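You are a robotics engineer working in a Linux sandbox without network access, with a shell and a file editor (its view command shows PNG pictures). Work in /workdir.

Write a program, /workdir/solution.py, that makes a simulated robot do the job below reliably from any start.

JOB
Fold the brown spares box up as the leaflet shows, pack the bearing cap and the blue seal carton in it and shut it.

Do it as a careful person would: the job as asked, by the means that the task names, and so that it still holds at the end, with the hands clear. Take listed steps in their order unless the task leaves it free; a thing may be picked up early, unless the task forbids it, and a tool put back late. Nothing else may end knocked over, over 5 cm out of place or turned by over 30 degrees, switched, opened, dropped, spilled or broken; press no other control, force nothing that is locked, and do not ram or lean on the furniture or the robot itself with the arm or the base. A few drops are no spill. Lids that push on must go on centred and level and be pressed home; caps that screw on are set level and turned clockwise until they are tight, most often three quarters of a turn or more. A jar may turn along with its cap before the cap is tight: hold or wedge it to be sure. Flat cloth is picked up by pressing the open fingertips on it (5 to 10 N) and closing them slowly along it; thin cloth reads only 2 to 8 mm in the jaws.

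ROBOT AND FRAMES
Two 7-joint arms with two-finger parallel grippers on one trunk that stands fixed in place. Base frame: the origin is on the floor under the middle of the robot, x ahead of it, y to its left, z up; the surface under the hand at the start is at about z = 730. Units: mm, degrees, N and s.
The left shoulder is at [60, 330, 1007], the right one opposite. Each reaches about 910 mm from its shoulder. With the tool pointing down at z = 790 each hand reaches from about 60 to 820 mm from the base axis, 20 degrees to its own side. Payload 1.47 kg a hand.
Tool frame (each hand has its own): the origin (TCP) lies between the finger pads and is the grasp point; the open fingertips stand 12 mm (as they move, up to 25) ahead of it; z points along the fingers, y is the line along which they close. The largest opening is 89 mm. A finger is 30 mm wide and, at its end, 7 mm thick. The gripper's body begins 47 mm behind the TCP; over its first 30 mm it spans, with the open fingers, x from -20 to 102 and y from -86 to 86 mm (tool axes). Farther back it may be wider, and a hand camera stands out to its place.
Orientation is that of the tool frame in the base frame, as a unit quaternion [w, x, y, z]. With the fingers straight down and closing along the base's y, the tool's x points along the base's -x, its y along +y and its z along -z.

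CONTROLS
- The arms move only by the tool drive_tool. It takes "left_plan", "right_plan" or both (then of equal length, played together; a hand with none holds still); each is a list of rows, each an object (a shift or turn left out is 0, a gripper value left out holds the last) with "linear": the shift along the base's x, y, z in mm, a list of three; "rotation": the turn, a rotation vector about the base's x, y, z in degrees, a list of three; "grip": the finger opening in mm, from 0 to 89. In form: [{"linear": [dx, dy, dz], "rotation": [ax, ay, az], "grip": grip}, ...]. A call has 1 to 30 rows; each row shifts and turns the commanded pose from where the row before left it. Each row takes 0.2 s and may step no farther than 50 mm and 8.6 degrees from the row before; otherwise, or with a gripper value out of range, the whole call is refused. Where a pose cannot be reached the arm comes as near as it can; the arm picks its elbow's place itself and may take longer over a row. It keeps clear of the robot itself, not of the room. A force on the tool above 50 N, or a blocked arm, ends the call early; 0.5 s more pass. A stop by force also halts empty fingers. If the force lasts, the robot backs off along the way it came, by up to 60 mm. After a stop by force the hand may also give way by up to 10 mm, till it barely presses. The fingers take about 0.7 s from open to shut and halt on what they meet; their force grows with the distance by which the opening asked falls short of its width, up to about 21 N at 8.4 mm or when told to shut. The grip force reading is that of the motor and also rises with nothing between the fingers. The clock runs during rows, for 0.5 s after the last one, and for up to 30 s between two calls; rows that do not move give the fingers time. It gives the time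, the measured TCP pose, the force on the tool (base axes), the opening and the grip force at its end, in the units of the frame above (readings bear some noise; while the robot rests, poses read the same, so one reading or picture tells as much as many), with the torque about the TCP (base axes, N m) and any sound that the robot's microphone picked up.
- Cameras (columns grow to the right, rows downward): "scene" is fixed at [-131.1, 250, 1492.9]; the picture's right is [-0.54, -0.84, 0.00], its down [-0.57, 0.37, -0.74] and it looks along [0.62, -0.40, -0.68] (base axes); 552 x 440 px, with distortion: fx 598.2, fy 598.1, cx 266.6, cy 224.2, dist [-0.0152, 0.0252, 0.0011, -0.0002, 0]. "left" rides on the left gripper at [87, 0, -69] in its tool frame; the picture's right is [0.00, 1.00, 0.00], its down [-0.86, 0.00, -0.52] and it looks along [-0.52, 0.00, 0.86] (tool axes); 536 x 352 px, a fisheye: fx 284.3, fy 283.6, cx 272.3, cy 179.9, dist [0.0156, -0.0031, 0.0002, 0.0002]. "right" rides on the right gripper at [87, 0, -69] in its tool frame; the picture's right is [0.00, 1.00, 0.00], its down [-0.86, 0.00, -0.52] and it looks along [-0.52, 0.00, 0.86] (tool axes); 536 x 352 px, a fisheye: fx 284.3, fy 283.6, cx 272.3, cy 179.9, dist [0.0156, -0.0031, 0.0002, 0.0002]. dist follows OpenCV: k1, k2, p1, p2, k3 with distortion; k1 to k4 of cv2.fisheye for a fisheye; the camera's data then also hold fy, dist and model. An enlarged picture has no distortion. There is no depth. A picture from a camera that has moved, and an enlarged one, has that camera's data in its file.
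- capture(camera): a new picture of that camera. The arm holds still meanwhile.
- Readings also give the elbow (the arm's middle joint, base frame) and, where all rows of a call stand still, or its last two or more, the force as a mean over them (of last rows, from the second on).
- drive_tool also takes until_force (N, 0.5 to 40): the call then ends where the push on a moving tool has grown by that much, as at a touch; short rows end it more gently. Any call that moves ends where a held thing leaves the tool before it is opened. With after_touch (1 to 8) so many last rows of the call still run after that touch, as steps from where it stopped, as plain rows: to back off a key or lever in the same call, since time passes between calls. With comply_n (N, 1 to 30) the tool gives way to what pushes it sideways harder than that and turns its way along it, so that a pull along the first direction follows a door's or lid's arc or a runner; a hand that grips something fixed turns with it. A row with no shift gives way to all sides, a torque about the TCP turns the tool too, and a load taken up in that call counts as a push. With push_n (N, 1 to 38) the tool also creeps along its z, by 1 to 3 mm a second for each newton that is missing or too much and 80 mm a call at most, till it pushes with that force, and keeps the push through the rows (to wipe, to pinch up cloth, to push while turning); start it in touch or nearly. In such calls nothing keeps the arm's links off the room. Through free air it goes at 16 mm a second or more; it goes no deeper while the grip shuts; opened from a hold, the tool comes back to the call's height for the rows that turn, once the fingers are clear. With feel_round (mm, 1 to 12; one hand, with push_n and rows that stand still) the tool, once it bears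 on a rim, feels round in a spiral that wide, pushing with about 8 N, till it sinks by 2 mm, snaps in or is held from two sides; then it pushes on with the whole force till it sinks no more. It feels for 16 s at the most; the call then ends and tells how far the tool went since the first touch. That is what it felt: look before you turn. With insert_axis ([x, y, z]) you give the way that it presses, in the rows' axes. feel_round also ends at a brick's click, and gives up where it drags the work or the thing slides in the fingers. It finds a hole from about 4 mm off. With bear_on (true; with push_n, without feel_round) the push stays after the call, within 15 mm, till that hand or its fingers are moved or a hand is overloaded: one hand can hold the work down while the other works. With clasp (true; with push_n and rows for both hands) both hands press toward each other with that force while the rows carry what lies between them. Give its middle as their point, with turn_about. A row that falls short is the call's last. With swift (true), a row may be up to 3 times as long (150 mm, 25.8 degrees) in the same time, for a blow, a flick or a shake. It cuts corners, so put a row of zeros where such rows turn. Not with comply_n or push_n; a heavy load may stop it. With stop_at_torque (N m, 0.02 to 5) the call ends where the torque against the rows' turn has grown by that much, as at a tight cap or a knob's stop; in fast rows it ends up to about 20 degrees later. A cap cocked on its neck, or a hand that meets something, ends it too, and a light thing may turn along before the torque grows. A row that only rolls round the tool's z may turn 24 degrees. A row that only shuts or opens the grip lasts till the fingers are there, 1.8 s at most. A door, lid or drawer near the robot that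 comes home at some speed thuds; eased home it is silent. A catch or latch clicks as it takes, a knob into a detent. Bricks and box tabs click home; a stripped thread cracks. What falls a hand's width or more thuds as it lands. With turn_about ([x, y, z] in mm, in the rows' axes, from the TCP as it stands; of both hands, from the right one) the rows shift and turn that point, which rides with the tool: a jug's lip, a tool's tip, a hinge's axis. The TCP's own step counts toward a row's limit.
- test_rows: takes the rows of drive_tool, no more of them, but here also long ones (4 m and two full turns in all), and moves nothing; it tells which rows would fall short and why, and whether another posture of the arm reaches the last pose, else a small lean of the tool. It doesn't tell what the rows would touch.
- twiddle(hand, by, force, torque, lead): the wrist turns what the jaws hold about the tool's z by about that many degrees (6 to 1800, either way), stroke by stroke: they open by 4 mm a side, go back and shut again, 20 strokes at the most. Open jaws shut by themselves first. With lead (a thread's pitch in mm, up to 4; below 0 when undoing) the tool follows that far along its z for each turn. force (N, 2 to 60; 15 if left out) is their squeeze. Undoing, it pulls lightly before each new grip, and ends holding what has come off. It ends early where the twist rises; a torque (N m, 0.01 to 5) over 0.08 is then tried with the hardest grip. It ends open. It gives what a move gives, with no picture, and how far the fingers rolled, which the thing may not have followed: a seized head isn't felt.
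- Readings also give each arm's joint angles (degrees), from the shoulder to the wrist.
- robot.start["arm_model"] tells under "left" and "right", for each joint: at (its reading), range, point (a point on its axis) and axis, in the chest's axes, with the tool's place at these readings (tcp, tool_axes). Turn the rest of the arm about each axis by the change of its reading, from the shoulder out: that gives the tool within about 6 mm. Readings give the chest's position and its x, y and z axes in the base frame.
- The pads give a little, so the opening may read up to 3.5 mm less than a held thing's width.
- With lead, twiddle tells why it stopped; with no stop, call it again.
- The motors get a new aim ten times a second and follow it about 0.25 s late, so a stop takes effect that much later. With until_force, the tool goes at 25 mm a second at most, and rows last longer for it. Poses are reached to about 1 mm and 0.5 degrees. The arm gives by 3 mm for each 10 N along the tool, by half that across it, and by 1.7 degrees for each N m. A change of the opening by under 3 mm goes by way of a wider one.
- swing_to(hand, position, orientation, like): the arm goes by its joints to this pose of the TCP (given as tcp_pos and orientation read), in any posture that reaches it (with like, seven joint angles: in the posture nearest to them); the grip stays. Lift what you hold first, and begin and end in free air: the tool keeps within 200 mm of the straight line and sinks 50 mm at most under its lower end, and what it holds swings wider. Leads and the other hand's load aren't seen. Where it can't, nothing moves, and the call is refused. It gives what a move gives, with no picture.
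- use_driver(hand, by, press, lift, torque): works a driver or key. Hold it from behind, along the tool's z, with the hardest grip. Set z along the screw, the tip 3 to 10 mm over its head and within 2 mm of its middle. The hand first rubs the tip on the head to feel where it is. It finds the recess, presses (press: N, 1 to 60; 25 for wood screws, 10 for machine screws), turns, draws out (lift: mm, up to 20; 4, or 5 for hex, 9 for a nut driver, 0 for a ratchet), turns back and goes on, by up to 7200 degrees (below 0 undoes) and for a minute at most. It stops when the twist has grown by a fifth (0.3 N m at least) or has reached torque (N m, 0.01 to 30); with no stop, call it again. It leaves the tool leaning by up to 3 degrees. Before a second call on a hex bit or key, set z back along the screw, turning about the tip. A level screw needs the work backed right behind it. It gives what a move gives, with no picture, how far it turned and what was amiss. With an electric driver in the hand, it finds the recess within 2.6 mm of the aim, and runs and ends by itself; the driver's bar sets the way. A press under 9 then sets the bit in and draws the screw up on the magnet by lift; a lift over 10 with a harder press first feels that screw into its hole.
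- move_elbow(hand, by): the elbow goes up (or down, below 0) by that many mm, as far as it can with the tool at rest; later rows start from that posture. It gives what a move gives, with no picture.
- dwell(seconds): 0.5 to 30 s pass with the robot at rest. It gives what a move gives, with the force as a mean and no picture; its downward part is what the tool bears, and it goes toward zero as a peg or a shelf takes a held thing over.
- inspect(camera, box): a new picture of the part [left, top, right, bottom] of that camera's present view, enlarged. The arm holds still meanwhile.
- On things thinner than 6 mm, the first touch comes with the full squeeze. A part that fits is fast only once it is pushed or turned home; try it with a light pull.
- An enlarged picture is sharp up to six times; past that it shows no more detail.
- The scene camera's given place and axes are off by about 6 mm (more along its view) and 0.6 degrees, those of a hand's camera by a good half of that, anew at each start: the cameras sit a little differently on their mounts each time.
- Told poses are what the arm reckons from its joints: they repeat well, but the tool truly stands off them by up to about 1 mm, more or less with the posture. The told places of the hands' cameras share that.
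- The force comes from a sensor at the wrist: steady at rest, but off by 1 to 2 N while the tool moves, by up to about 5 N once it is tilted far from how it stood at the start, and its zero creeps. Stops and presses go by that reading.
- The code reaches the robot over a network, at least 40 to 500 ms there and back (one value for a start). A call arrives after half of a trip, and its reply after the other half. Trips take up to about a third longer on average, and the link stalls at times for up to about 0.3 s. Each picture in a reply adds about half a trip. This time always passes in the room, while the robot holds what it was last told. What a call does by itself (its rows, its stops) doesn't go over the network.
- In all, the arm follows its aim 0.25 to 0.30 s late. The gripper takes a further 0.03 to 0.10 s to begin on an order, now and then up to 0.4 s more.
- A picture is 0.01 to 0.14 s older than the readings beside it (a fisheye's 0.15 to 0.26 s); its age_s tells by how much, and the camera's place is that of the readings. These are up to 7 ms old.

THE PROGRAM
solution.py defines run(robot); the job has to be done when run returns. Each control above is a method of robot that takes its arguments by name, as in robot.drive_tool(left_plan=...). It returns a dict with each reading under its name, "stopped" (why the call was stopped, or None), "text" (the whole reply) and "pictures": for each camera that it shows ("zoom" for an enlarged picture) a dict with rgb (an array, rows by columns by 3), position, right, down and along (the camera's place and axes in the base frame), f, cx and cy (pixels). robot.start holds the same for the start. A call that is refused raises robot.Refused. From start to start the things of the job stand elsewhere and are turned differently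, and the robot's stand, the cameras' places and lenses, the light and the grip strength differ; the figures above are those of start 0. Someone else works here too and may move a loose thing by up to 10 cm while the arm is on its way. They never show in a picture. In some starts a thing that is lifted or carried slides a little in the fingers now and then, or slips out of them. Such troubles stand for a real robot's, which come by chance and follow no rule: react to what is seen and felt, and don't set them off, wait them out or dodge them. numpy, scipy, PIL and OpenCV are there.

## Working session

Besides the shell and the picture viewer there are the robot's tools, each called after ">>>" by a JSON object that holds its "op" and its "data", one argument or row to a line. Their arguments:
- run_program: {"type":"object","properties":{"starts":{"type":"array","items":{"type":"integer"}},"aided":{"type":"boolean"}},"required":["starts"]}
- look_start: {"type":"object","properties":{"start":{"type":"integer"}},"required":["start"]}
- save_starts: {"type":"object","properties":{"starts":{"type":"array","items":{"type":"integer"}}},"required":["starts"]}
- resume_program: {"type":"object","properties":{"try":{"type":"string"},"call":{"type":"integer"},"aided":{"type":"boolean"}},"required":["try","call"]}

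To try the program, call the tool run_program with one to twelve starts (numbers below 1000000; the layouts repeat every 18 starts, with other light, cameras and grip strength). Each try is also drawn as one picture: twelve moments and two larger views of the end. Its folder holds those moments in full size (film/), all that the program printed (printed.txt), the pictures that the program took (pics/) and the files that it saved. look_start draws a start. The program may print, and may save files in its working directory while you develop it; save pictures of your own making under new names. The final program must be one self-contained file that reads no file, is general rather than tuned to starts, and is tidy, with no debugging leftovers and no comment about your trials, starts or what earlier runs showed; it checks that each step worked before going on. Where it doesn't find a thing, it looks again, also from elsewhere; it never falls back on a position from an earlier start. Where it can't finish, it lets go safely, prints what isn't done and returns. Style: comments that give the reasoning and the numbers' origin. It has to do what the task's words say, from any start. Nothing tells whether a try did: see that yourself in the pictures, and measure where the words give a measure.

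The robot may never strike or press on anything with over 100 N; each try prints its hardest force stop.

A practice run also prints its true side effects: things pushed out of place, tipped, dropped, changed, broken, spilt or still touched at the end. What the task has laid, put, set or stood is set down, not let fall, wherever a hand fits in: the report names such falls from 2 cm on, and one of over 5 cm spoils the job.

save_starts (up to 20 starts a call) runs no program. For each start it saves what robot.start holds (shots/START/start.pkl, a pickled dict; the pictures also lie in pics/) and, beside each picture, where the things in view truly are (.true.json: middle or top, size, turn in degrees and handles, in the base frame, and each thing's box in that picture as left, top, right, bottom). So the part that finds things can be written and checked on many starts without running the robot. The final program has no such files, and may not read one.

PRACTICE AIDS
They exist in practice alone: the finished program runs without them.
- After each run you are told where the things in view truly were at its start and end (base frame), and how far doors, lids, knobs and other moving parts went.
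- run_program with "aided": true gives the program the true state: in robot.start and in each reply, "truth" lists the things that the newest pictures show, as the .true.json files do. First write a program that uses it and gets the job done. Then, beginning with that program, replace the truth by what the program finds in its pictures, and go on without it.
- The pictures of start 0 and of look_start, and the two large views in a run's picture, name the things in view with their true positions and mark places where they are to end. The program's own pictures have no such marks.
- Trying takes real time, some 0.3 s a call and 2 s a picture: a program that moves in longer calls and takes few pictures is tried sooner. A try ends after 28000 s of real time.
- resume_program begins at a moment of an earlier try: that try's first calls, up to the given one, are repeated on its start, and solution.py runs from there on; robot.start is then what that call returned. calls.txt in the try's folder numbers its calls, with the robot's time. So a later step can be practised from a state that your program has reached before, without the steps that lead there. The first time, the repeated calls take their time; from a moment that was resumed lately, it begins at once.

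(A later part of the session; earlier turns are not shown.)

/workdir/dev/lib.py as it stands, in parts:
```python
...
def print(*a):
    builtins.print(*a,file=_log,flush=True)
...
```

View /workdir/runs/027_start9/film.png

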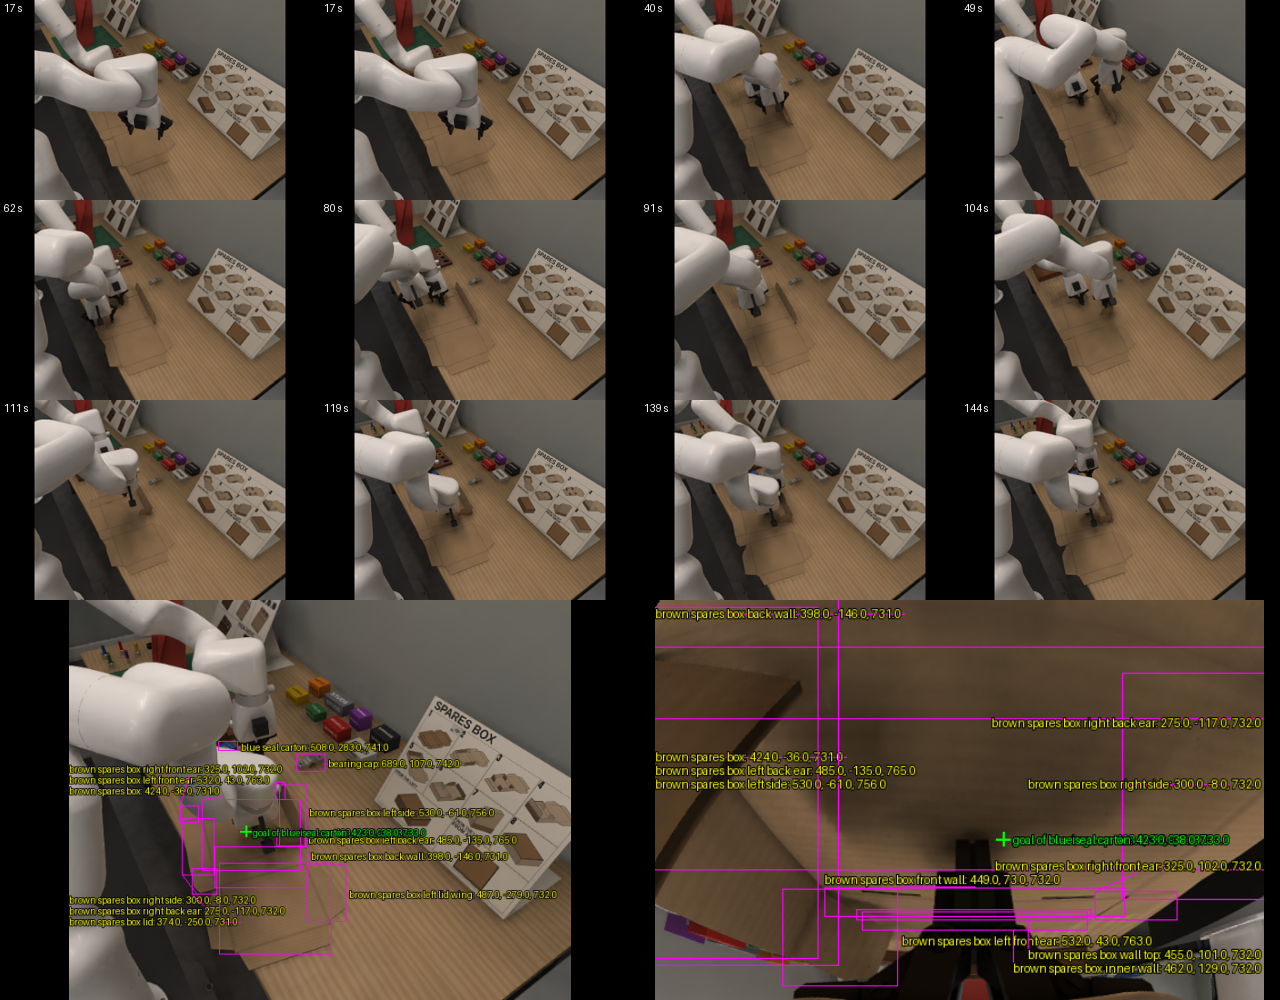

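```bash
cd /workdir && cat dev/lib.py && cat dev/steps.py && cat solution.py && cat dev/log.sh
```

```text
import numpy as np, time, pickle
from scipy.spatial.transform import Rotation as Rot
np.set_printoptions(precision=1,suppress=True,linewidth=200)
def unit(v):
    v=np.asarray(v,float); return v/np.linalg.norm(v)
def q2R(q): return Rot.from_quat([q[1],q[2],q[3],q[0]]).as_matrix()
def R2q(R):
    x,y,z,w=Rot.from_matrix(R).as_quat(); return [w,x,y,z]
def rot(axis,deg): return Rot.from_rotvec(unit(axis)*np.radians(deg)).as_matrix()
def Rx(d): return rot([1,0,0],d)
def Ry(d): return rot([0,1,0],d)
def Rz(d): return rot([0,0,1],d)
DOWN=np.diag([-1.,1,-1])
def rv(R): return np.degrees(Rot.from_matrix(R).as_rotvec())
class Bot:
    def __init__(s,robot):
        s.r=robot; s.last=robot.start; s.truth={}
        s.note(robot.start)
    def note(s,r):
        if 'left_tcp_pos' in r: s.last=r
        for t in r.get('truth') or []: s.truth[t['name'].replace('brown spares box ','')]=t
        return r
    def pose(s,h): return np.array(s.last[h+'_tcp_pos'],float), q2R(s.last[h+'_orientation'])
    def force(s,h): return np.array(s.last[h+'_force'],float)
    def rows(s,h,wps,step=40,turn=8):
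        p,R=s.pose(h); out=[]
        for w in wps:
            p1,R1=np.asarray(w[0],float),w[1]
            g=w[2] if len(w)>2 else None
            d=p1-p; a=rv(R1@R.T)
            n=max(1,int(np.ceil(max(np.linalg.norm(d)/step,np.linalg.norm(a)/turn))))
            for i in range(n):
                row={'linear':(d/n).tolist(),'rotation':(a/n).tolist()}
                if g is not None: row['grip']=float(g)
                out.append(row)
            p,R=p1,R1
        return out
    def go(s,left=None,right=None,step=40,turn=8,**kw):
        pl={}
        if left is not None: pl['left_plan']=s.rows('left',left,step,turn)
        if right is not None: pl['right_plan']=s.rows('right',right,step,turn)
        n=max(len(v) for v in pl.values())
        for v in pl.values(): v+= [{'linear':[0,0,0]}]*(n-len(v))
        for i in range(0,n,30):
            r=s.note(s.r.drive_tool(**{k:v[i:i+30] for k,v in pl.items()},**kw))
            if r['stopped']: print('  STOPPED',r['stopped']); break
        return r
    def cap(s,c): return s.note(s.r.capture(camera=c))['pictures'][c]
    def zoom(s,c,box): return s.note(s.r.inspect(camera=c,box=[int(b) for b in box]))['pictures']['zoom']
    def boxframe(s):
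        d=s.truth; t=d['brown spares box']; a=t['yaw']+180
        return np.array([t['centre'][0],t['centre'][1],730.]),Rz(a)
    def angles(s):
        return {n:t['now'] for n,t in s.truth.items() if 'now' in t}
def project(pic,P):
    P=np.asarray(P,float); d=P-np.asarray(pic['position'])
    x=d@np.asarray(pic['right']); y=d@np.asarray(pic['down']); z=d@np.asarray(pic['along'])
    fx=pic['f']; fy=pic.get('fy',fx); m=pic.get('model')
    if m=='fisheye':
        r=np.hypot(x,y); th=np.arctan2(r,z); k=pic['dist']; t2=th*th
        s=th*(1+t2*(k[0]+t2*(k[1]+t2*(k[2]+t2*k[3]))))/np.maximum(r,1e-9); a,b=x*s,y*s
    else:
        z=np.maximum(z,1e-3); a,b=x/z,y/z
        if m=='radial':
            k1,k2,p1,p2,k3=pic['dist']; r2=a*a+b*b; s=1+r2*(k1+r2*(k2+r2*k3))
            a,b=a*s+2*p1*a*b+p2*(r2+2*a*a), b*s+p1*(r2+2*b*b)+2*p2*a*b
    return np.stack([fx*a+pic['cx'],fy*b+pic['cy']],-1)
def loadpic(path):
    import json
    from PIL import Image
    p=json.load(open(path[:-4]+'.json')); p={k:(np.array(v) if isinstance(v,list) else v) for k,v in p.items()}
    p['rgb']=np.array(Image.open(path).convert('RGB')); return p
SHORT={'left side':'Ls','right side':'Rs','left front ear':'LF','right front ear':'RF','left back ear':'LB','right back ear':'RB','front wall':'fw','wall top':'wt','inner wall':'iw','back wall':'bw','lid':'lid','left lid wing':'Lw','right lid wing':'Rw','lid flap':'fl'}
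def report(b,tag,c=None,B=None,hands=('left','right')):
    if c is None: c,B=np.zeros(3),np.eye(3)
    a=b.angles(); t=b.truth.get('brown spares box',{})
    s=f"{b.last['clock']:6.1f} {tag:10s}"
    for h in hands:
        p,R=b.pose(h); s+=f" {h[0]}tip{(p+25*R[:,2]-c)@B} F{b.force(h)@B}"
    s+=' | '+' '.join(f'{v}={a[k]:.0f}' for k,v in SHORT.items() if k in a and abs(a[k])>.6)
    if t: s+=f" | {t['centre']} {t['yaw']} {t['tilt']}"
    print(s)
def rodr(a,t):
    K=np.array([[0,-a[2],a[1]],[a[2],0,-a[0]],[-a[1],a[0],0]]); return np.eye(3)+np.sin(t)*K+(1-np.cos(t))*K@K
class Kin:
    def __init__(s,start,h):
        if 'arm_model' not in start: start=pickle.load(open('/workdir/shots/9/start.pkl','rb'))
        m=start['arm_model'][h]; s.h=h; o=np.array(start['chest position']); C=np.array(start['chest axes']).T
        s.q0=np.array(m['at']); s.lim=np.array(m['range']); s.P=np.array(m['point'])@C.T+o
        s.A=np.array([unit(a) for a in np.array(m['axis'])@C.T]); s.p=C@np.array(m['tcp'])+o; s.R=C@np.array(m['tool_axes']).T
    def fk(s,q):
        R=np.eye(3); t=np.zeros(3); P=[];A=[]
        for i in range(7):
            P.append(R@s.P[i]+t); A.append(R@s.A[i])
            Q=rodr(s.A[i],np.radians(q[i]-s.q0[i])); t=t+R@(s.P[i]-Q@s.P[i]); R=R@Q
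        return R@s.p+t,R@s.R,np.array(P),np.array(A)
    def ik(s,p,R,q=None,q3=0):
        if q is None:
            d=p-250*R[:,2]-s.P[0]; az=np.degrees(np.arctan2(d[1],d[0])); taz=np.degrees(np.arctan2(R[1,0],R[0,0]))
            sg=1 if s.h=='left' else -1
            q=np.array([-sg*az,15,0,100,0,60,sg*((taz-az+180)%360-180)])
        q=np.array(q,float)
        for i in range(60):
            pp,RR,P,A=s.fk(q); e=np.r_[(p-pp)/300,Rot.from_matrix(R@RR.T).as_rotvec()]
            J=np.vstack([np.cross(A,pp-P).T/300,A.T]); Ji=J.T@np.linalg.inv(J@J.T+1e-3*np.eye(6))
            n=np.zeros(7); n[2]=np.radians(q3-q[2])*.3
            dq=Ji@e+(np.eye(7)-np.linalg.pinv(J)@J)@n; dq*=min(1,.3/max(abs(dq).max(),1e-9))
            q=np.clip(q+np.degrees(dq),s.lim[:,0]+1,s.lim[:,1]-1)
            if abs(dq).max()<2e-4: break
        return q,np.linalg.norm(e)*300
def tool(az,lean=0,toward=0):
    """camera side at azimuth az; the hand's top leans by lean degrees toward azimuth toward"""
    return rot([-np.sin(np.radians(toward)),np.cos(np.radians(toward)),0],lean)@Rz(az-180)@DOWN
def tipz(g): return np.interp(g,[0,15,30,45,60,75,89],[25,25.4,25,23.7,21.3,17.5,12])
import builtins
_log=open('log.txt','a') if __import__('os').path.exists('.link') else None
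def print(*a):
    builtins.print(*a,file=_log,flush=True)
class Ex(Bot):
    """experiments in the box's frame; places are those of the fingertips' middle"""
    def __init__(s,robot,frame=None):
        super().__init__(robot); s.K={h:Kin(robot.start,h) for h in('left','right')}
        s.f={'left':0,'right':0}
        s.c,s.B=frame if frame is not None else s.boxframe()
    def T(s,p,R,g=0,f=0,x=0): return (s.c+s.B@np.array(p,float)-s.B@R@[x,f*g/2,tipz(g)],s.B@R,g)
    def note(s,r):
        for k in r:
            if 'reach' in k or 'short' in k: print('   !!',k,r[k])
        return super().note(r)
    def swing(s,h,p,R,*a):
        P,RR,_=s.T(p,R,*a); q,e=s.K[h].ik(P,RR)
        s.note(s.r.swing_to(hand=h,position=P.tolist(),orientation=R2q(RR),like=q.tolist()))
        print('swing',h,q,round(e,1),s.last[h+'_joint angles'],s.last['stopped'])
    def D(s,h,lin,n=1,g=None,**kw):
        row={'linear':(s.B@np.array(lin,float)).tolist()}
        if g is not None: row['grip']=g
        r=s.note(s.r.drive_tool(**{h+'_plan':[row]*n},**kw))
        if r['stopped']: print('   stopped:',r['stopped'][:75]) if 'as was asked' not in r['stopped'] else None
        return r
    def M(s,h,*wps,**kw): return s.go(**{h:[s.T(*w) for w in wps]},**kw)
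    def tip(s,h):
        p,R=s.pose(h); g=s.last[h+'_gripper_width']; return (p+R@[0,s.f[h]*g/2,tipz(g)]-s.c)@s.B
    def rep(s,tag,hands=('left','right')):
        a=s.angles(); t=s.truth.get('brown spares box',{}); o=f"{s.last['clock']:6.1f} {tag:8s}"
        for h in hands: o+=f" {h[0]}{s.tip(h)} F{s.force(h)@s.B}"
        o+=' | '+' '.join(f'{v}={a[k]:.0f}' for k,v in SHORT.items() if k in a and abs(a[k])>.6)
        if t: o+=f" | {(np.array(t['centre'])-s.c)@s.B} {t['yaw']:.0f} {t['tilt']}"
        print(o)
class Ex2(Ex):
    """keeps the commanded pose, so that rows are exact steps between planned poses"""
    def __init__(s,*a):
        super().__init__(*a); s.cmd={h:s.pose(h) for h in ('left','right')}
    def sync(s,h): s.cmd[h]=s.pose(h)
    def P(s,p,R,loc): return s.c+s.B@np.array(p,float)-s.B@R@np.array(loc,float),s.B@R
    def at(s,h,loc):
        p,R=s.pose(h); return (p+R@np.array(loc,float)-s.c)@s.B
    def path(s,h,wps,step=40,turn=8,**kw):
        """wps: (TCP, R[, grip]) in the base frame"""
        p,R=s.cmd[h]; rows=[]; cm=[]
        for w in wps:
            d=w[0]-p; a=rv(w[1]@R.T); n=max(1,int(np.ceil(max(np.linalg.norm(d)/step,np.linalg.norm(a)/turn))))
            for i in range(n):
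                row={'linear':(d/n).tolist(),'rotation':(a/n).tolist()}
                if len(w)>2 and w[2] is not None: row['grip']=float(w[2])
                rows.append(row)
            p,R=w[0],w[1]
        for i in range(0,len(rows),30):
            r=s.note(s.r.drive_tool(**{h+'_plan':rows[i:i+30]},**kw))
            if r['stopped']:
                if 'as was asked' not in r['stopped']: print('  STOP',r['stopped'][:100])
                s.sync(h); return r
        s.cmd[h]=(p,R); return r
    def shift(s,h,d,g=None,**kw):
        p,R=s.cmd[h]; return s.path(h,[(p+s.B@np.array(d,float),R,g)],**kw)
    def swingto(s,h,P,R):
        q,e=s.K[h].ik(P,R); s.note(s.r.swing_to(hand=h,position=P.tolist(),orientation=R2q(R),like=q.tolist())); s.sync(h)
        print('swing',h,q,round(e,1),s.last['stopped'])
    def w(s,h): return s.last[h+'_gripper_width']
    def st(s,tag,h,loc=None):
        a=s.angles(); t=s.truth.get('brown spares box',{}); g=s.w(h)
        o=f"{s.last['clock']:6.1f} {tag:7s} {h[0]}{s.at(h,loc(g) if loc else [0,0,tipz(g)])} F{s.force(h)@s.B} T{np.array(s.last[h+'_ft_torque'])@s.B*100} g{g} {s.last[h+'_grasp_force']}"
        o+=' | '+' '.join(f'{v}={a[k]:.0f}' for k,v in SHORT.items() if k in a and abs(a[k])>.6)
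        if t: o+=f" | {((np.array(t['centre'])-s.c)@s.B)[:2]} {t['yaw']:.0f} {t['tilt']}"
        print(o)
HINGE={'right side':((-101.5,0),180,51.5),'left side':((101.5,0),0,51.5),'right lid wing':((-97,-232),180,44.5),'left lid wing':((97,-232),0,44.5),'lid flap':((0,-300.6),-90,44.5),'inner wall':((0,144.4),90,50.4)}
def truthframe(b):
    """box frame from the truth, refined with all flat pivots in view"""
    t={x['name'].replace('brown spares box ',''):x for x in b.last.get('truth') or []} or b.truth
    ref={'right side':(-101.5,0),'left side':(101.5,0),'front wall':(0,86.6),'back wall':(0,-86.6)}
    if abs(t.get('back wall',{'now':9})['now'])<2:
        ref['lid']=(0,-137.5)
        if abs(t.get('lid',{'now':9})['now'])<2: ref.update({'lid flap':(0,-300.6),'left lid wing':(97,-219.2),'right lid wing':(-97,-219.2)})
    A=[(0,0)]+[ref[n] for n in ref if n in t]; Q=[t['brown spares box']['centre'][:2]]+[t[n]['pivot'][:2] for n in ref if n in t]
    A=np.array(A,float);Q=np.array(Q,float); a=A-A.mean(0); q=Q-Q.mean(0)
    ang=np.degrees(np.arctan2((a[:,0]*q[:,1]-a[:,1]*q[:,0]).sum(),(a*q).sum())); B=Rz(ang)
    return np.r_[Q.mean(0)-B[:2,:2]@A.mean(0),730.],B
def hingeframe(b,name):
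    """frame on the hinge: -x points out toward the panel's edge"""
    c,B=truthframe(b); (x,y),az,L=HINGE[name]
    b.c=c+B@[x,y,0]; b.B=B@Rz(az-180); return L
def press(b,h,N,bias,loc=None):
    b.path(h,[b.cmd[h]]*4,push_n=N,insert_axis=[0,0,-1])
def hold(b,h,p,N,R,bias=(0,0)):
    """press with shut fingers on box-frame point p"""
    loc=[-15*np.sign(R[2,0]) if abs(R[2,0])>.05 else 0,0,24.5]
    b.swingto(h,*b.P([p[0],p[1],120],R,loc))
    b.path(h,[(*b.P([p[0],p[1],10],R,loc),0)],step=25); F0=b.force(h)
    b.shift(h,[0,0,-14],step=2,until_force=3)
    for i in range(6):
        F=(b.force(h)-F0)@b.B-[bias[0],bias[1],0]
        if abs(F[2]-N)<2 and np.hypot(*F[:2])<2: break
        b.shift(h,[F[0]/2,F[1]/2,-(N-F[2])/3.2],step=3); b.st('hold',h,lambda g:loc)
def hold(b,h,p,N,R,bias=(0,0)):
    loc=[-15*np.sign(R[2,0]) if abs(R[2,0])>.05 else 0,0,24.5]
    b.swingto(h,*b.P([p[0],p[1],120],R,loc))
    b.path(h,[(*b.P([p[0],p[1],10],R,loc),0)],step=25); F0=b.force(h)
    b.shift(h,[0,0,-14],step=2,until_force=3); d=np.zeros(3)
    for i in range(4):
        b.note(b.r.drive_tool(**{h+'_plan':[{'linear':(b.B@d).tolist()}]+[{'linear':[0,0,0]}]*5},push_n=N,insert_axis=[0,0,-1],bear_on=True))
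        F=(b.force(h)-F0)@b.B-[bias[0],bias[1],0]; b.st('hold',h,lambda g:loc)
        if abs(F[2]-N)<3 and np.hypot(*F[:2])<2: break
        d=np.array([F[0]/1.5,F[1]/1.5,0])
def _st(s,tag,h,loc=None):
    a=s.angles(); t=s.truth.get('brown spares box',{}); g=s.w(h); k='left' if h=='right' else 'right'
    o=f"{s.last['clock']:5.0f} {tag:6s} {h[0]}{s.at(h,loc(g) if loc else [0,0,tipz(g)])} F{s.force(h)@s.B} g{g} o{np.round(s.force(k)@s.B).astype(int)}"
    o+='|'+' '.join(f'{v}={a[k]:.0f}' for k,v in SHORT.items() if k in a and abs(a[k])>.6)
    if t: o+=f"|{np.round(((np.array(t['centre'])-s.c)@s.B)[:2]).astype(int)} {t['yaw']:.0f}"
    print(' '.join(o.split()))
Ex2.st=_st
import sys; sys.path.insert(0,'/workdir/dev')
from lib import *
def scoop(b,h,name,y,camside,sg,back=12,N=8,g=75,swing=True,Lr=None):
    L=hingeframe(b,name); print('scoop',name,sg,back); al=3.2; l1,l2,yw=5,13,4.5; Lr=Lr or L
    RR=lambda lean,al,yaw=0: Rz(yaw*sg*camside)@Ry(-al)@tool(90*camside,lean*sg,-90*camside)
    f=1 if RR(0,0)[0,1]<0 else -1
    A=np.array([-15*sg,f*g/2,tipz(g)-.5]); Bc=A*[-1,1,1]; R=RR(l1,al,yw); locA=lambda w:A+[0,f*(w-g)/2,0]; y0=y-15*sg*camside
    R2=RR(-l2,al+3,yw); dB=R2@(Bc-A); C=Bc+np.array([0,0,-1])*(dB[2]/R2[2,2]); locC=lambda w:C+[0,f*(w-g)/2,0]; y1=y0+(R2@(C-A))[1]
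    if swing: b.swingto(h,*b.P([-L+9,y0,130],R,A))
    b.path(h,[(*b.P([-L+9,y0,130],R,A),g),b.P([-L+9,y0,9],R,A)],step=30); F0=b.force(h)
    b.shift(h,[0,0,-10],step=2,until_force=2); ztop=b.at(h,A)[2]
    for k in range(4):
        b.path(h,[b.P([-L-5,y0,ztop+4],R,A),b.P([-L-5,y0,ztop+1],R,A)])
        r=b.shift(h,[0,0,-4.5],step=2,until_force=2); zt=b.at(h,A)[2]; print('top',round(ztop,1),'table',round(zt,1),bool(r['stopped']))
        if not r['stopped']: b.shift(h,[0,0,ztop-2.5-zt]); zt=ztop-2.5; b.st('level',h,locA)
        for j in range(3):
            b.shift(h,[12,0,0],step=2,until_force=3); e=b.at(h,locA(b.w(h))); b.st('edge',h,locA)
            if e[0]>-L-1.5: break
            b.shift(h,[0,0,.6])
        F=(b.force(h)-F0)@b.B; pre=N+F[0]
        P=lambda z,y: np.array([e[0]+pre+z*z/2/Lr,y,zt+z])
        x0=e[0]+Lr
        def pose(t):
            r=Lr-np.interp(t,[20,35,60],[pre,pre*.7,2]); over=np.interp(t,[85,110],[0,1])
            r-=over*5; n=np.array([-np.sin(np.radians(t)),0,-np.cos(np.radians(t))*-1*-1])
            p=np.array([x0-r*np.cos(np.radians(t)),y1,zt+r*np.sin(np.radians(t))])+over*(np.array([0,0,1.5])+1.5*n)
            return b.P(p,RR(np.interp(t,[25,60],[-l2,0]),np.interp(t,[8,20,60,90],[10,back,back,0]),np.interp(t,[25,60],[-yw,0])),C+over*(Bc-C))
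        b.path(h,[b.P(P(-1,y0),R,A)])
        b.path(h,[b.P(P(6,y0),R2,A),b.P(P(6,y0),RR(-l2,al+3,0),A),b.P(P(6,y1),RR(-l2,al+3,-yw),C),b.P(P(11,y1),RR(-l2,al+7,-yw),C),pose(np.degrees(19/Lr))],step=2.5,turn=4)
        b.st('lift',h,locC); F=(b.force(h)-F0)@b.B
        if F[0]<-3: break
        b.shift(h,[-pre-10,0,0])
    return pose,locC
def sweep(b,h,pose,locC,top,dwell=3,back=60):
    b.path(h,[pose(t) for t in np.linspace(28,top,int((top-28)/6))]); b.st(f'th{top:.0f}',h,locC)
    if dwell: b.note(b.r.dwell(seconds=dwell))
    b.path(h,[pose(t) for t in np.linspace(top,back,9)[1:]]); b.shift(h,[-8,0,0]); b.shift(h,[0,0,80]); b.st('off',h,locC)
def ear(b,h,sx,sy,R,top=170,swing=False):
    b.c,b.B=truthframe(b); H=np.array([sx*103,sy*83.2]); r=36
    def at(t,gap=0,z=14):
        t=np.radians(t); d=np.array([-sx*np.sin(t),sy*np.cos(t)]); n=np.array([sx*np.cos(t),sy*np.sin(t)])
        off=np.clip(n*2.5,-1,1)*[13,16]
        return (*b.P(np.r_[H+r*d+(1.5+gap)*n+off,z],R,[0,0,24.5]),0)
    if swing: b.swingto(h,*at(0,18,130)[:2])
    b.path(h,[at(0,18,100),at(0,18)],step=30)
    b.path(h,[at(t) for t in np.linspace(0,top,16)]); b.st('ear',h)
    b.note(b.r.dwell(seconds=2))
    b.path(h,[at(t) for t in np.linspace(top,85,6)]+[at(85,0,100)]); b.st('off',h)
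def letgo(b,h):
    b.sync(h); b.shift(h,[0,0,20],step=7); b.shift(h,[0,0,110])
import sys; sys.path.insert(0,'/workdir/dev')
from steps import *
def run(robot):
    b=Ex2(robot); b.cap('scene'); h='right'
    pose,loc=scoop(b,h,'left side',45,1,1)
    sweep(b,h,pose,loc,140)
    b.cap('scene')
    pose,loc=scoop(b,h,'right side',-45,-1,1)
    sweep(b,h,pose,loc,140)
    b.cap('scene')
    ear(b,h,-1,-1,tool(-90)); b.cap('scene')
    ear(b,h,1,-1,tool(-90)); b.cap('scene')
    letgo(b,'left'); b.shift('left',[0,130,0])
    hold(b,'right',(0,-35),28,tool(-90,25,-90)); b.cap('scene')
    ear(b,'left',-1,1,tool(90)); b.cap('scene')
    ear(b,'left',1,1,tool(90)); b.cap('scene')
#!/bin/bash
d=$(ls -d /workdir/runs/* | tail -1)
if [ "$d" == "$(cat /tmp/lastrun 2>/dev/null)" ]; then echo "no new run"; exit; fi
echo $d > /tmp/lastrun; echo $d
cat $d/log.txt | sed 's/ T\[[^]]*\]//' | cut -c1-${1:-150}
```

```bash
cd /workdir && ls runs | tail -5 && cat runs/027_start9/log.txt | tail -80 && ls runs/027_start9 && nproc && free -g
```

```text
023_start9
024_start9
025_start9
026_start9
027_start9
scoop left side 1 12
swing right [ 29.5  24.   -0.1  98.8  -2.6  62.7 125.2] 0.0 None
top 3.4 table 0.6 True
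31 edge r[-50.6 29.9 0.8] F[-1.1 -0.2 0. ] g75.1 o[ 2 -1 30]||[101 0] 171
36 lift r[-45.2 63.1 16.5] F[-6. 0.4 -2.1] g76.3 o[ 3 1 28]|Ls=18|[104 0] 170
40 th140 r[32.2 60.4 41.7] F[-1.3 0.2 3.5] g75.7 o[ 2 1 28]|Ls=132|[104 0] 170
49 off r[-31.5 60.2 122.4] F[-0. 0.1 0.4] g74.8 o[ 2 1 28]|Ls=75|[104 0] 170
scoop right side 1 12
swing right [ 50.9  -4.1  -0.1 136.3  -6.4  51.2 159.8] 0.0 None
top 3.6 table 0.2 False
60 level r[-56.6 -30.6 0.2] F[ 0.3 -0. 0.3] g74.8 o[-2 -1 28]|Ls=75|[101 0] 170
62 edge r[-50.7 -31.2 0.7] F[-0.8 -0. 0.5] g75.1 o[-2 -1 28]|Ls=75|[101 0] 170
66 lift r[-46.8 -62.1 14.8] F[-8.7 -1.8 -1.3] g76.8 o[ 1 0 27]|Ls=75 Rs=10|[104 1] 171
71 th140 r[ 34.4 -59.5 39. ] F[ 0.1 -0.2 0.3] g74.8 o[ 1 0 27]|Ls=75|[105 1] 171
80 off r[-32.4 -60.3 124.1] F[0.2 0.1 0.2] g74.8 o[ 1 0 28]|Ls=75|[105 1] 171
86 ear r[-82.8 -55.2 13.4] F[-0. 0.1 0.2] g0.0 o[ 1 0 27]|Ls=75|[0 0] 171
91 off r[ -70.3 -103.9 99.5] F[ 0. -0.1 0.3] g0.0 o[ 0 0 28]|Ls=75|[0 0] 171
99 ear r[ 82.6 -54.6 13.4] F[-0.4 -0.4 0.6] g0.0 o[ 1 0 28]|Ls=70 LB=161|[0 0] 171
104 off r[ 70.6 -103.9 100. ] F[-0.1 0.2 0.6] g0.0 o[ 1 0 28]|Ls=69 LB=91|[0 0] 171
swing right [ 33.5   0.9   0.1 137.2  38.4  30.1 100.8] 0.0 None
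116 hold r[ -0.2 -34.9 2.3] F[-9.2 -6.8 27.9] g0.0 o[0 0 0]|Ls=69 LB=91|[-5 3] 172
119 hold r[ -0.1 -34.9 2.3] F[-2. 1.1 28.3] g0.0 o[0 0 0]|Ls=69 LB=91|[-5 3] 172
  STOP stopped in row 9 (left hand): the force on the tool passed its limit at 50 N (the readings are from 
126 ear l[-82.1 55.9 13.4] F[-0.1 -0.2 -0.1] g0.0 o[-1 0 2]|Ls=69 LB=91|[0 0] 172
131 off l[-70. 104.3 99.1] F[ 0.1 -0.1 -0.1] g0.0 o[-1 0 2]|Ls=69 LB=91|[0 0] 172
138 ear l[83.1 55.3 12.8] F[-0.3 1.3 0.5] g0.0 o[-1 0 3]|Ls=72 LF=95 LB=90|[ -9 -36] 167
144 off l[ 71. 103.9 99.5] F[-0.2 0.2 0.1] g0.0 o[-1 0 2]|Ls=72 LF=51 LB=90|[ -9 -36] 167
calls.txt
film
film.png
log.txt
pics
printed.txt
solution.py
2
               total        used        free      shared  buff/cache   available
Mem:               3           0           3           0           0           3
Swap:              0           0           0
```

```bash
cd /workdir && ls tmp | head -50; cat runs/027_start9/calls.txt | sed -n 50,70p | cut -c1-250; cat runs/027_start9/printed.txt | head; python3 -c "
import json
d=json.load(open('shots/9/pics/000_scene.true.json'))
print(json.dumps(d)[:5000])"
```

```text
a.png
b.png
sc0.png
sc1.png
sc2.png
50 108.9 s drive_tool
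51 110.8 s swing_to
52 112.6 s drive_tool
53 114.5 s drive_tool
54 116.5 s drive_tool
55 118.6 s drive_tool
56 118.9 s capture
57 121.9 s drive_tool
58 125.9 s drive_tool
59 128.7 s dwell
60 131.3 s drive_tool
61 131.6 s capture
62 134.5 s drive_tool
63 138.5 s drive_tool
64 141.3 s dwell
65 143.9 s drive_tool
66 144.2 s capture
{"time_s": 0.0, "things": [{"name": "brown spares box", "centre": [441.0, -4.0, 731.0], "size": [203.0, 173.0, 3.0], "yaw": 171.0, "tilt": 0, "foot_top_z": [730.0, 733.0], "box": [145, 207, 255, 284]}, {"name": "bearing cap", "centre": [689.0, 107.0, 742.0], "size": [80.0, 24.0, 24.0], "yaw": -1.0, "tilt": 0, "foot_top_z": [730.0, 754.0], "box": [250, 169, 281, 188]}, {"name": "brown spares box inside", "top": [441.0, -5.0, 733.0], "size": [176.0, 136.0], "yaw": 171.0}, {"name": "blue seal carton", "centre": [508.0, 283.0, 741.0], "size": [45.0, 45.0, 22.0], "yaw": 109.0, "tilt": 0, "foot_top_z": [730.0, 752.0], "box": [161, 155, 186, 176]}, {"name": "brown spares box back wall", "centre": [423.0, -115.0, 731.0], "moves": "turns", "axis": [-0.99, 0.16, 0.0], "pivot": [427.0, -89.0, 731.0], "now": -0.0, "shut_open": [90.0, 0.0], "box": [165, 256, 263, 303]}, {"name": "brown spares box left back ear", "centre": [549.0, -134.0, 731.0], "handles": [[535.0, -154.0, 731.0]], "moves": "turns", "axis": [-0.99, 0.16, 0.0], "pivot": [554.0, -106.0, 731.0], "now": 0.0, "shut_open": [90.0, 0.0], "box": [255, 248, 281, 274]}, {"name": "brown spares box lid", "centre": [406.0, -220.0, 731.0], "moves": "turns", "axis": [-0.99, 0.16, 0.0], "pivot": [419.0, -140.0, 731.0], "now": 0.0, "shut_open": [90.0, 0.0], "box": [172, 273, 294, 369]}, {"name": "brown spares box left side", "centre": [567.0, -24.0, 731.0], "moves": "turns", "axis": [-0.16, -0.99, 0.0], "pivot":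 [541.0, -20.0, 731.0], "now": 0.0, "shut_open": [90.0, 0.0], "box": [229, 202, 275, 255]}, {"name": "brown spares box left lid wing", "centre": [521.0, -242.0, 731.0], "handles": [[534.0, -256.0, 731.0]], "moves": "turns", "axis": [-0.16, -0.99, 0.0], "pivot": [502.0, -236.0, 731.0], "now": 0.0, "shut_open": [90.0, 0.0], "box": [262, 274, 308, 330]}, {"name": "brown spares box right back ear", "centre": [298.0, -94.0, 731.0], "handles": [[299.0, -116.0, 731.0]], "moves": "turns", "axis": [-0.99, 0.16, 0.0], "pivot": [302.0, -66.0, 731.0], "now": 0.0, "shut_open": [90.0, 0.0], "box": [140, 283, 170, 310]}, {"name": "brown spares box right lid wing", "centre": [290.0, -205.0, 731.0], "handles": [[273.0, -214.0, 731.0]], "moves": "turns", "axis": [0.16, 0.99, 0.0], "pivot": [310.0, -205.0, 731.0], "now": 0.0, "shut_open": [90.0, 0.0], "box": [158, 304, 195, 366]}, {"name": "brown spares box right side", "centre": [315.0, 16.0, 731.0], "moves": "turns", "axis": [0.16, 0.99, 0.0], "pivot": [341.0, 12.0, 731.0], "now": 0.0, "shut_open": [90.0, 0.0], "box": [124, 231, 164, 291]}, {"name": "brown spares box inner wall", "centre": [468.0, 164.0, 731.0], "handles": [[471.0, 181.0, 731.0]], "moves": "turns", "axis": [0.99, -0.16, 0.0], "pivot": [464.0, 139.0, 731.0], "now": -0.0, "shut_open": [90.0, 0.0], "box": [139, 182, 219, 214]}, {"name": "brown spares box wall top", "centre": [463.0, 136.0, 731.0], "moves": "turns", "axis": [0.99, -0.16, 0.0], "pivot": [463.0, 132.0, 731.0], "now": -0.0, "shut_open": [90.0, 0.0], "box": [141, 194, 220, 216]}, {"name": "brown spares box front wall", "centre": [459.0, 107.0, 731.0], "moves": "turns", "axis": [0.99, -0.16, 0.0], "pivot": [455.0, 82.0, 731.0], "now": -0.0, "shut_open": [90.0, 0.0], "box": [140, 195, 228, 230]}, {"name": "brown spares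 box lid flap", "centre": [390.0, -321.0, 731.0], "handles": [[388.0, -335.0, 731.0]], "moves": "turns", "axis": [-0.99, 0.16, 0.0], "pivot": [393.0, -301.0, 731.0], "now": 0.0, "shut_open": [90.0, 0.0], "box": [199, 334, 295, 386]}]}
```

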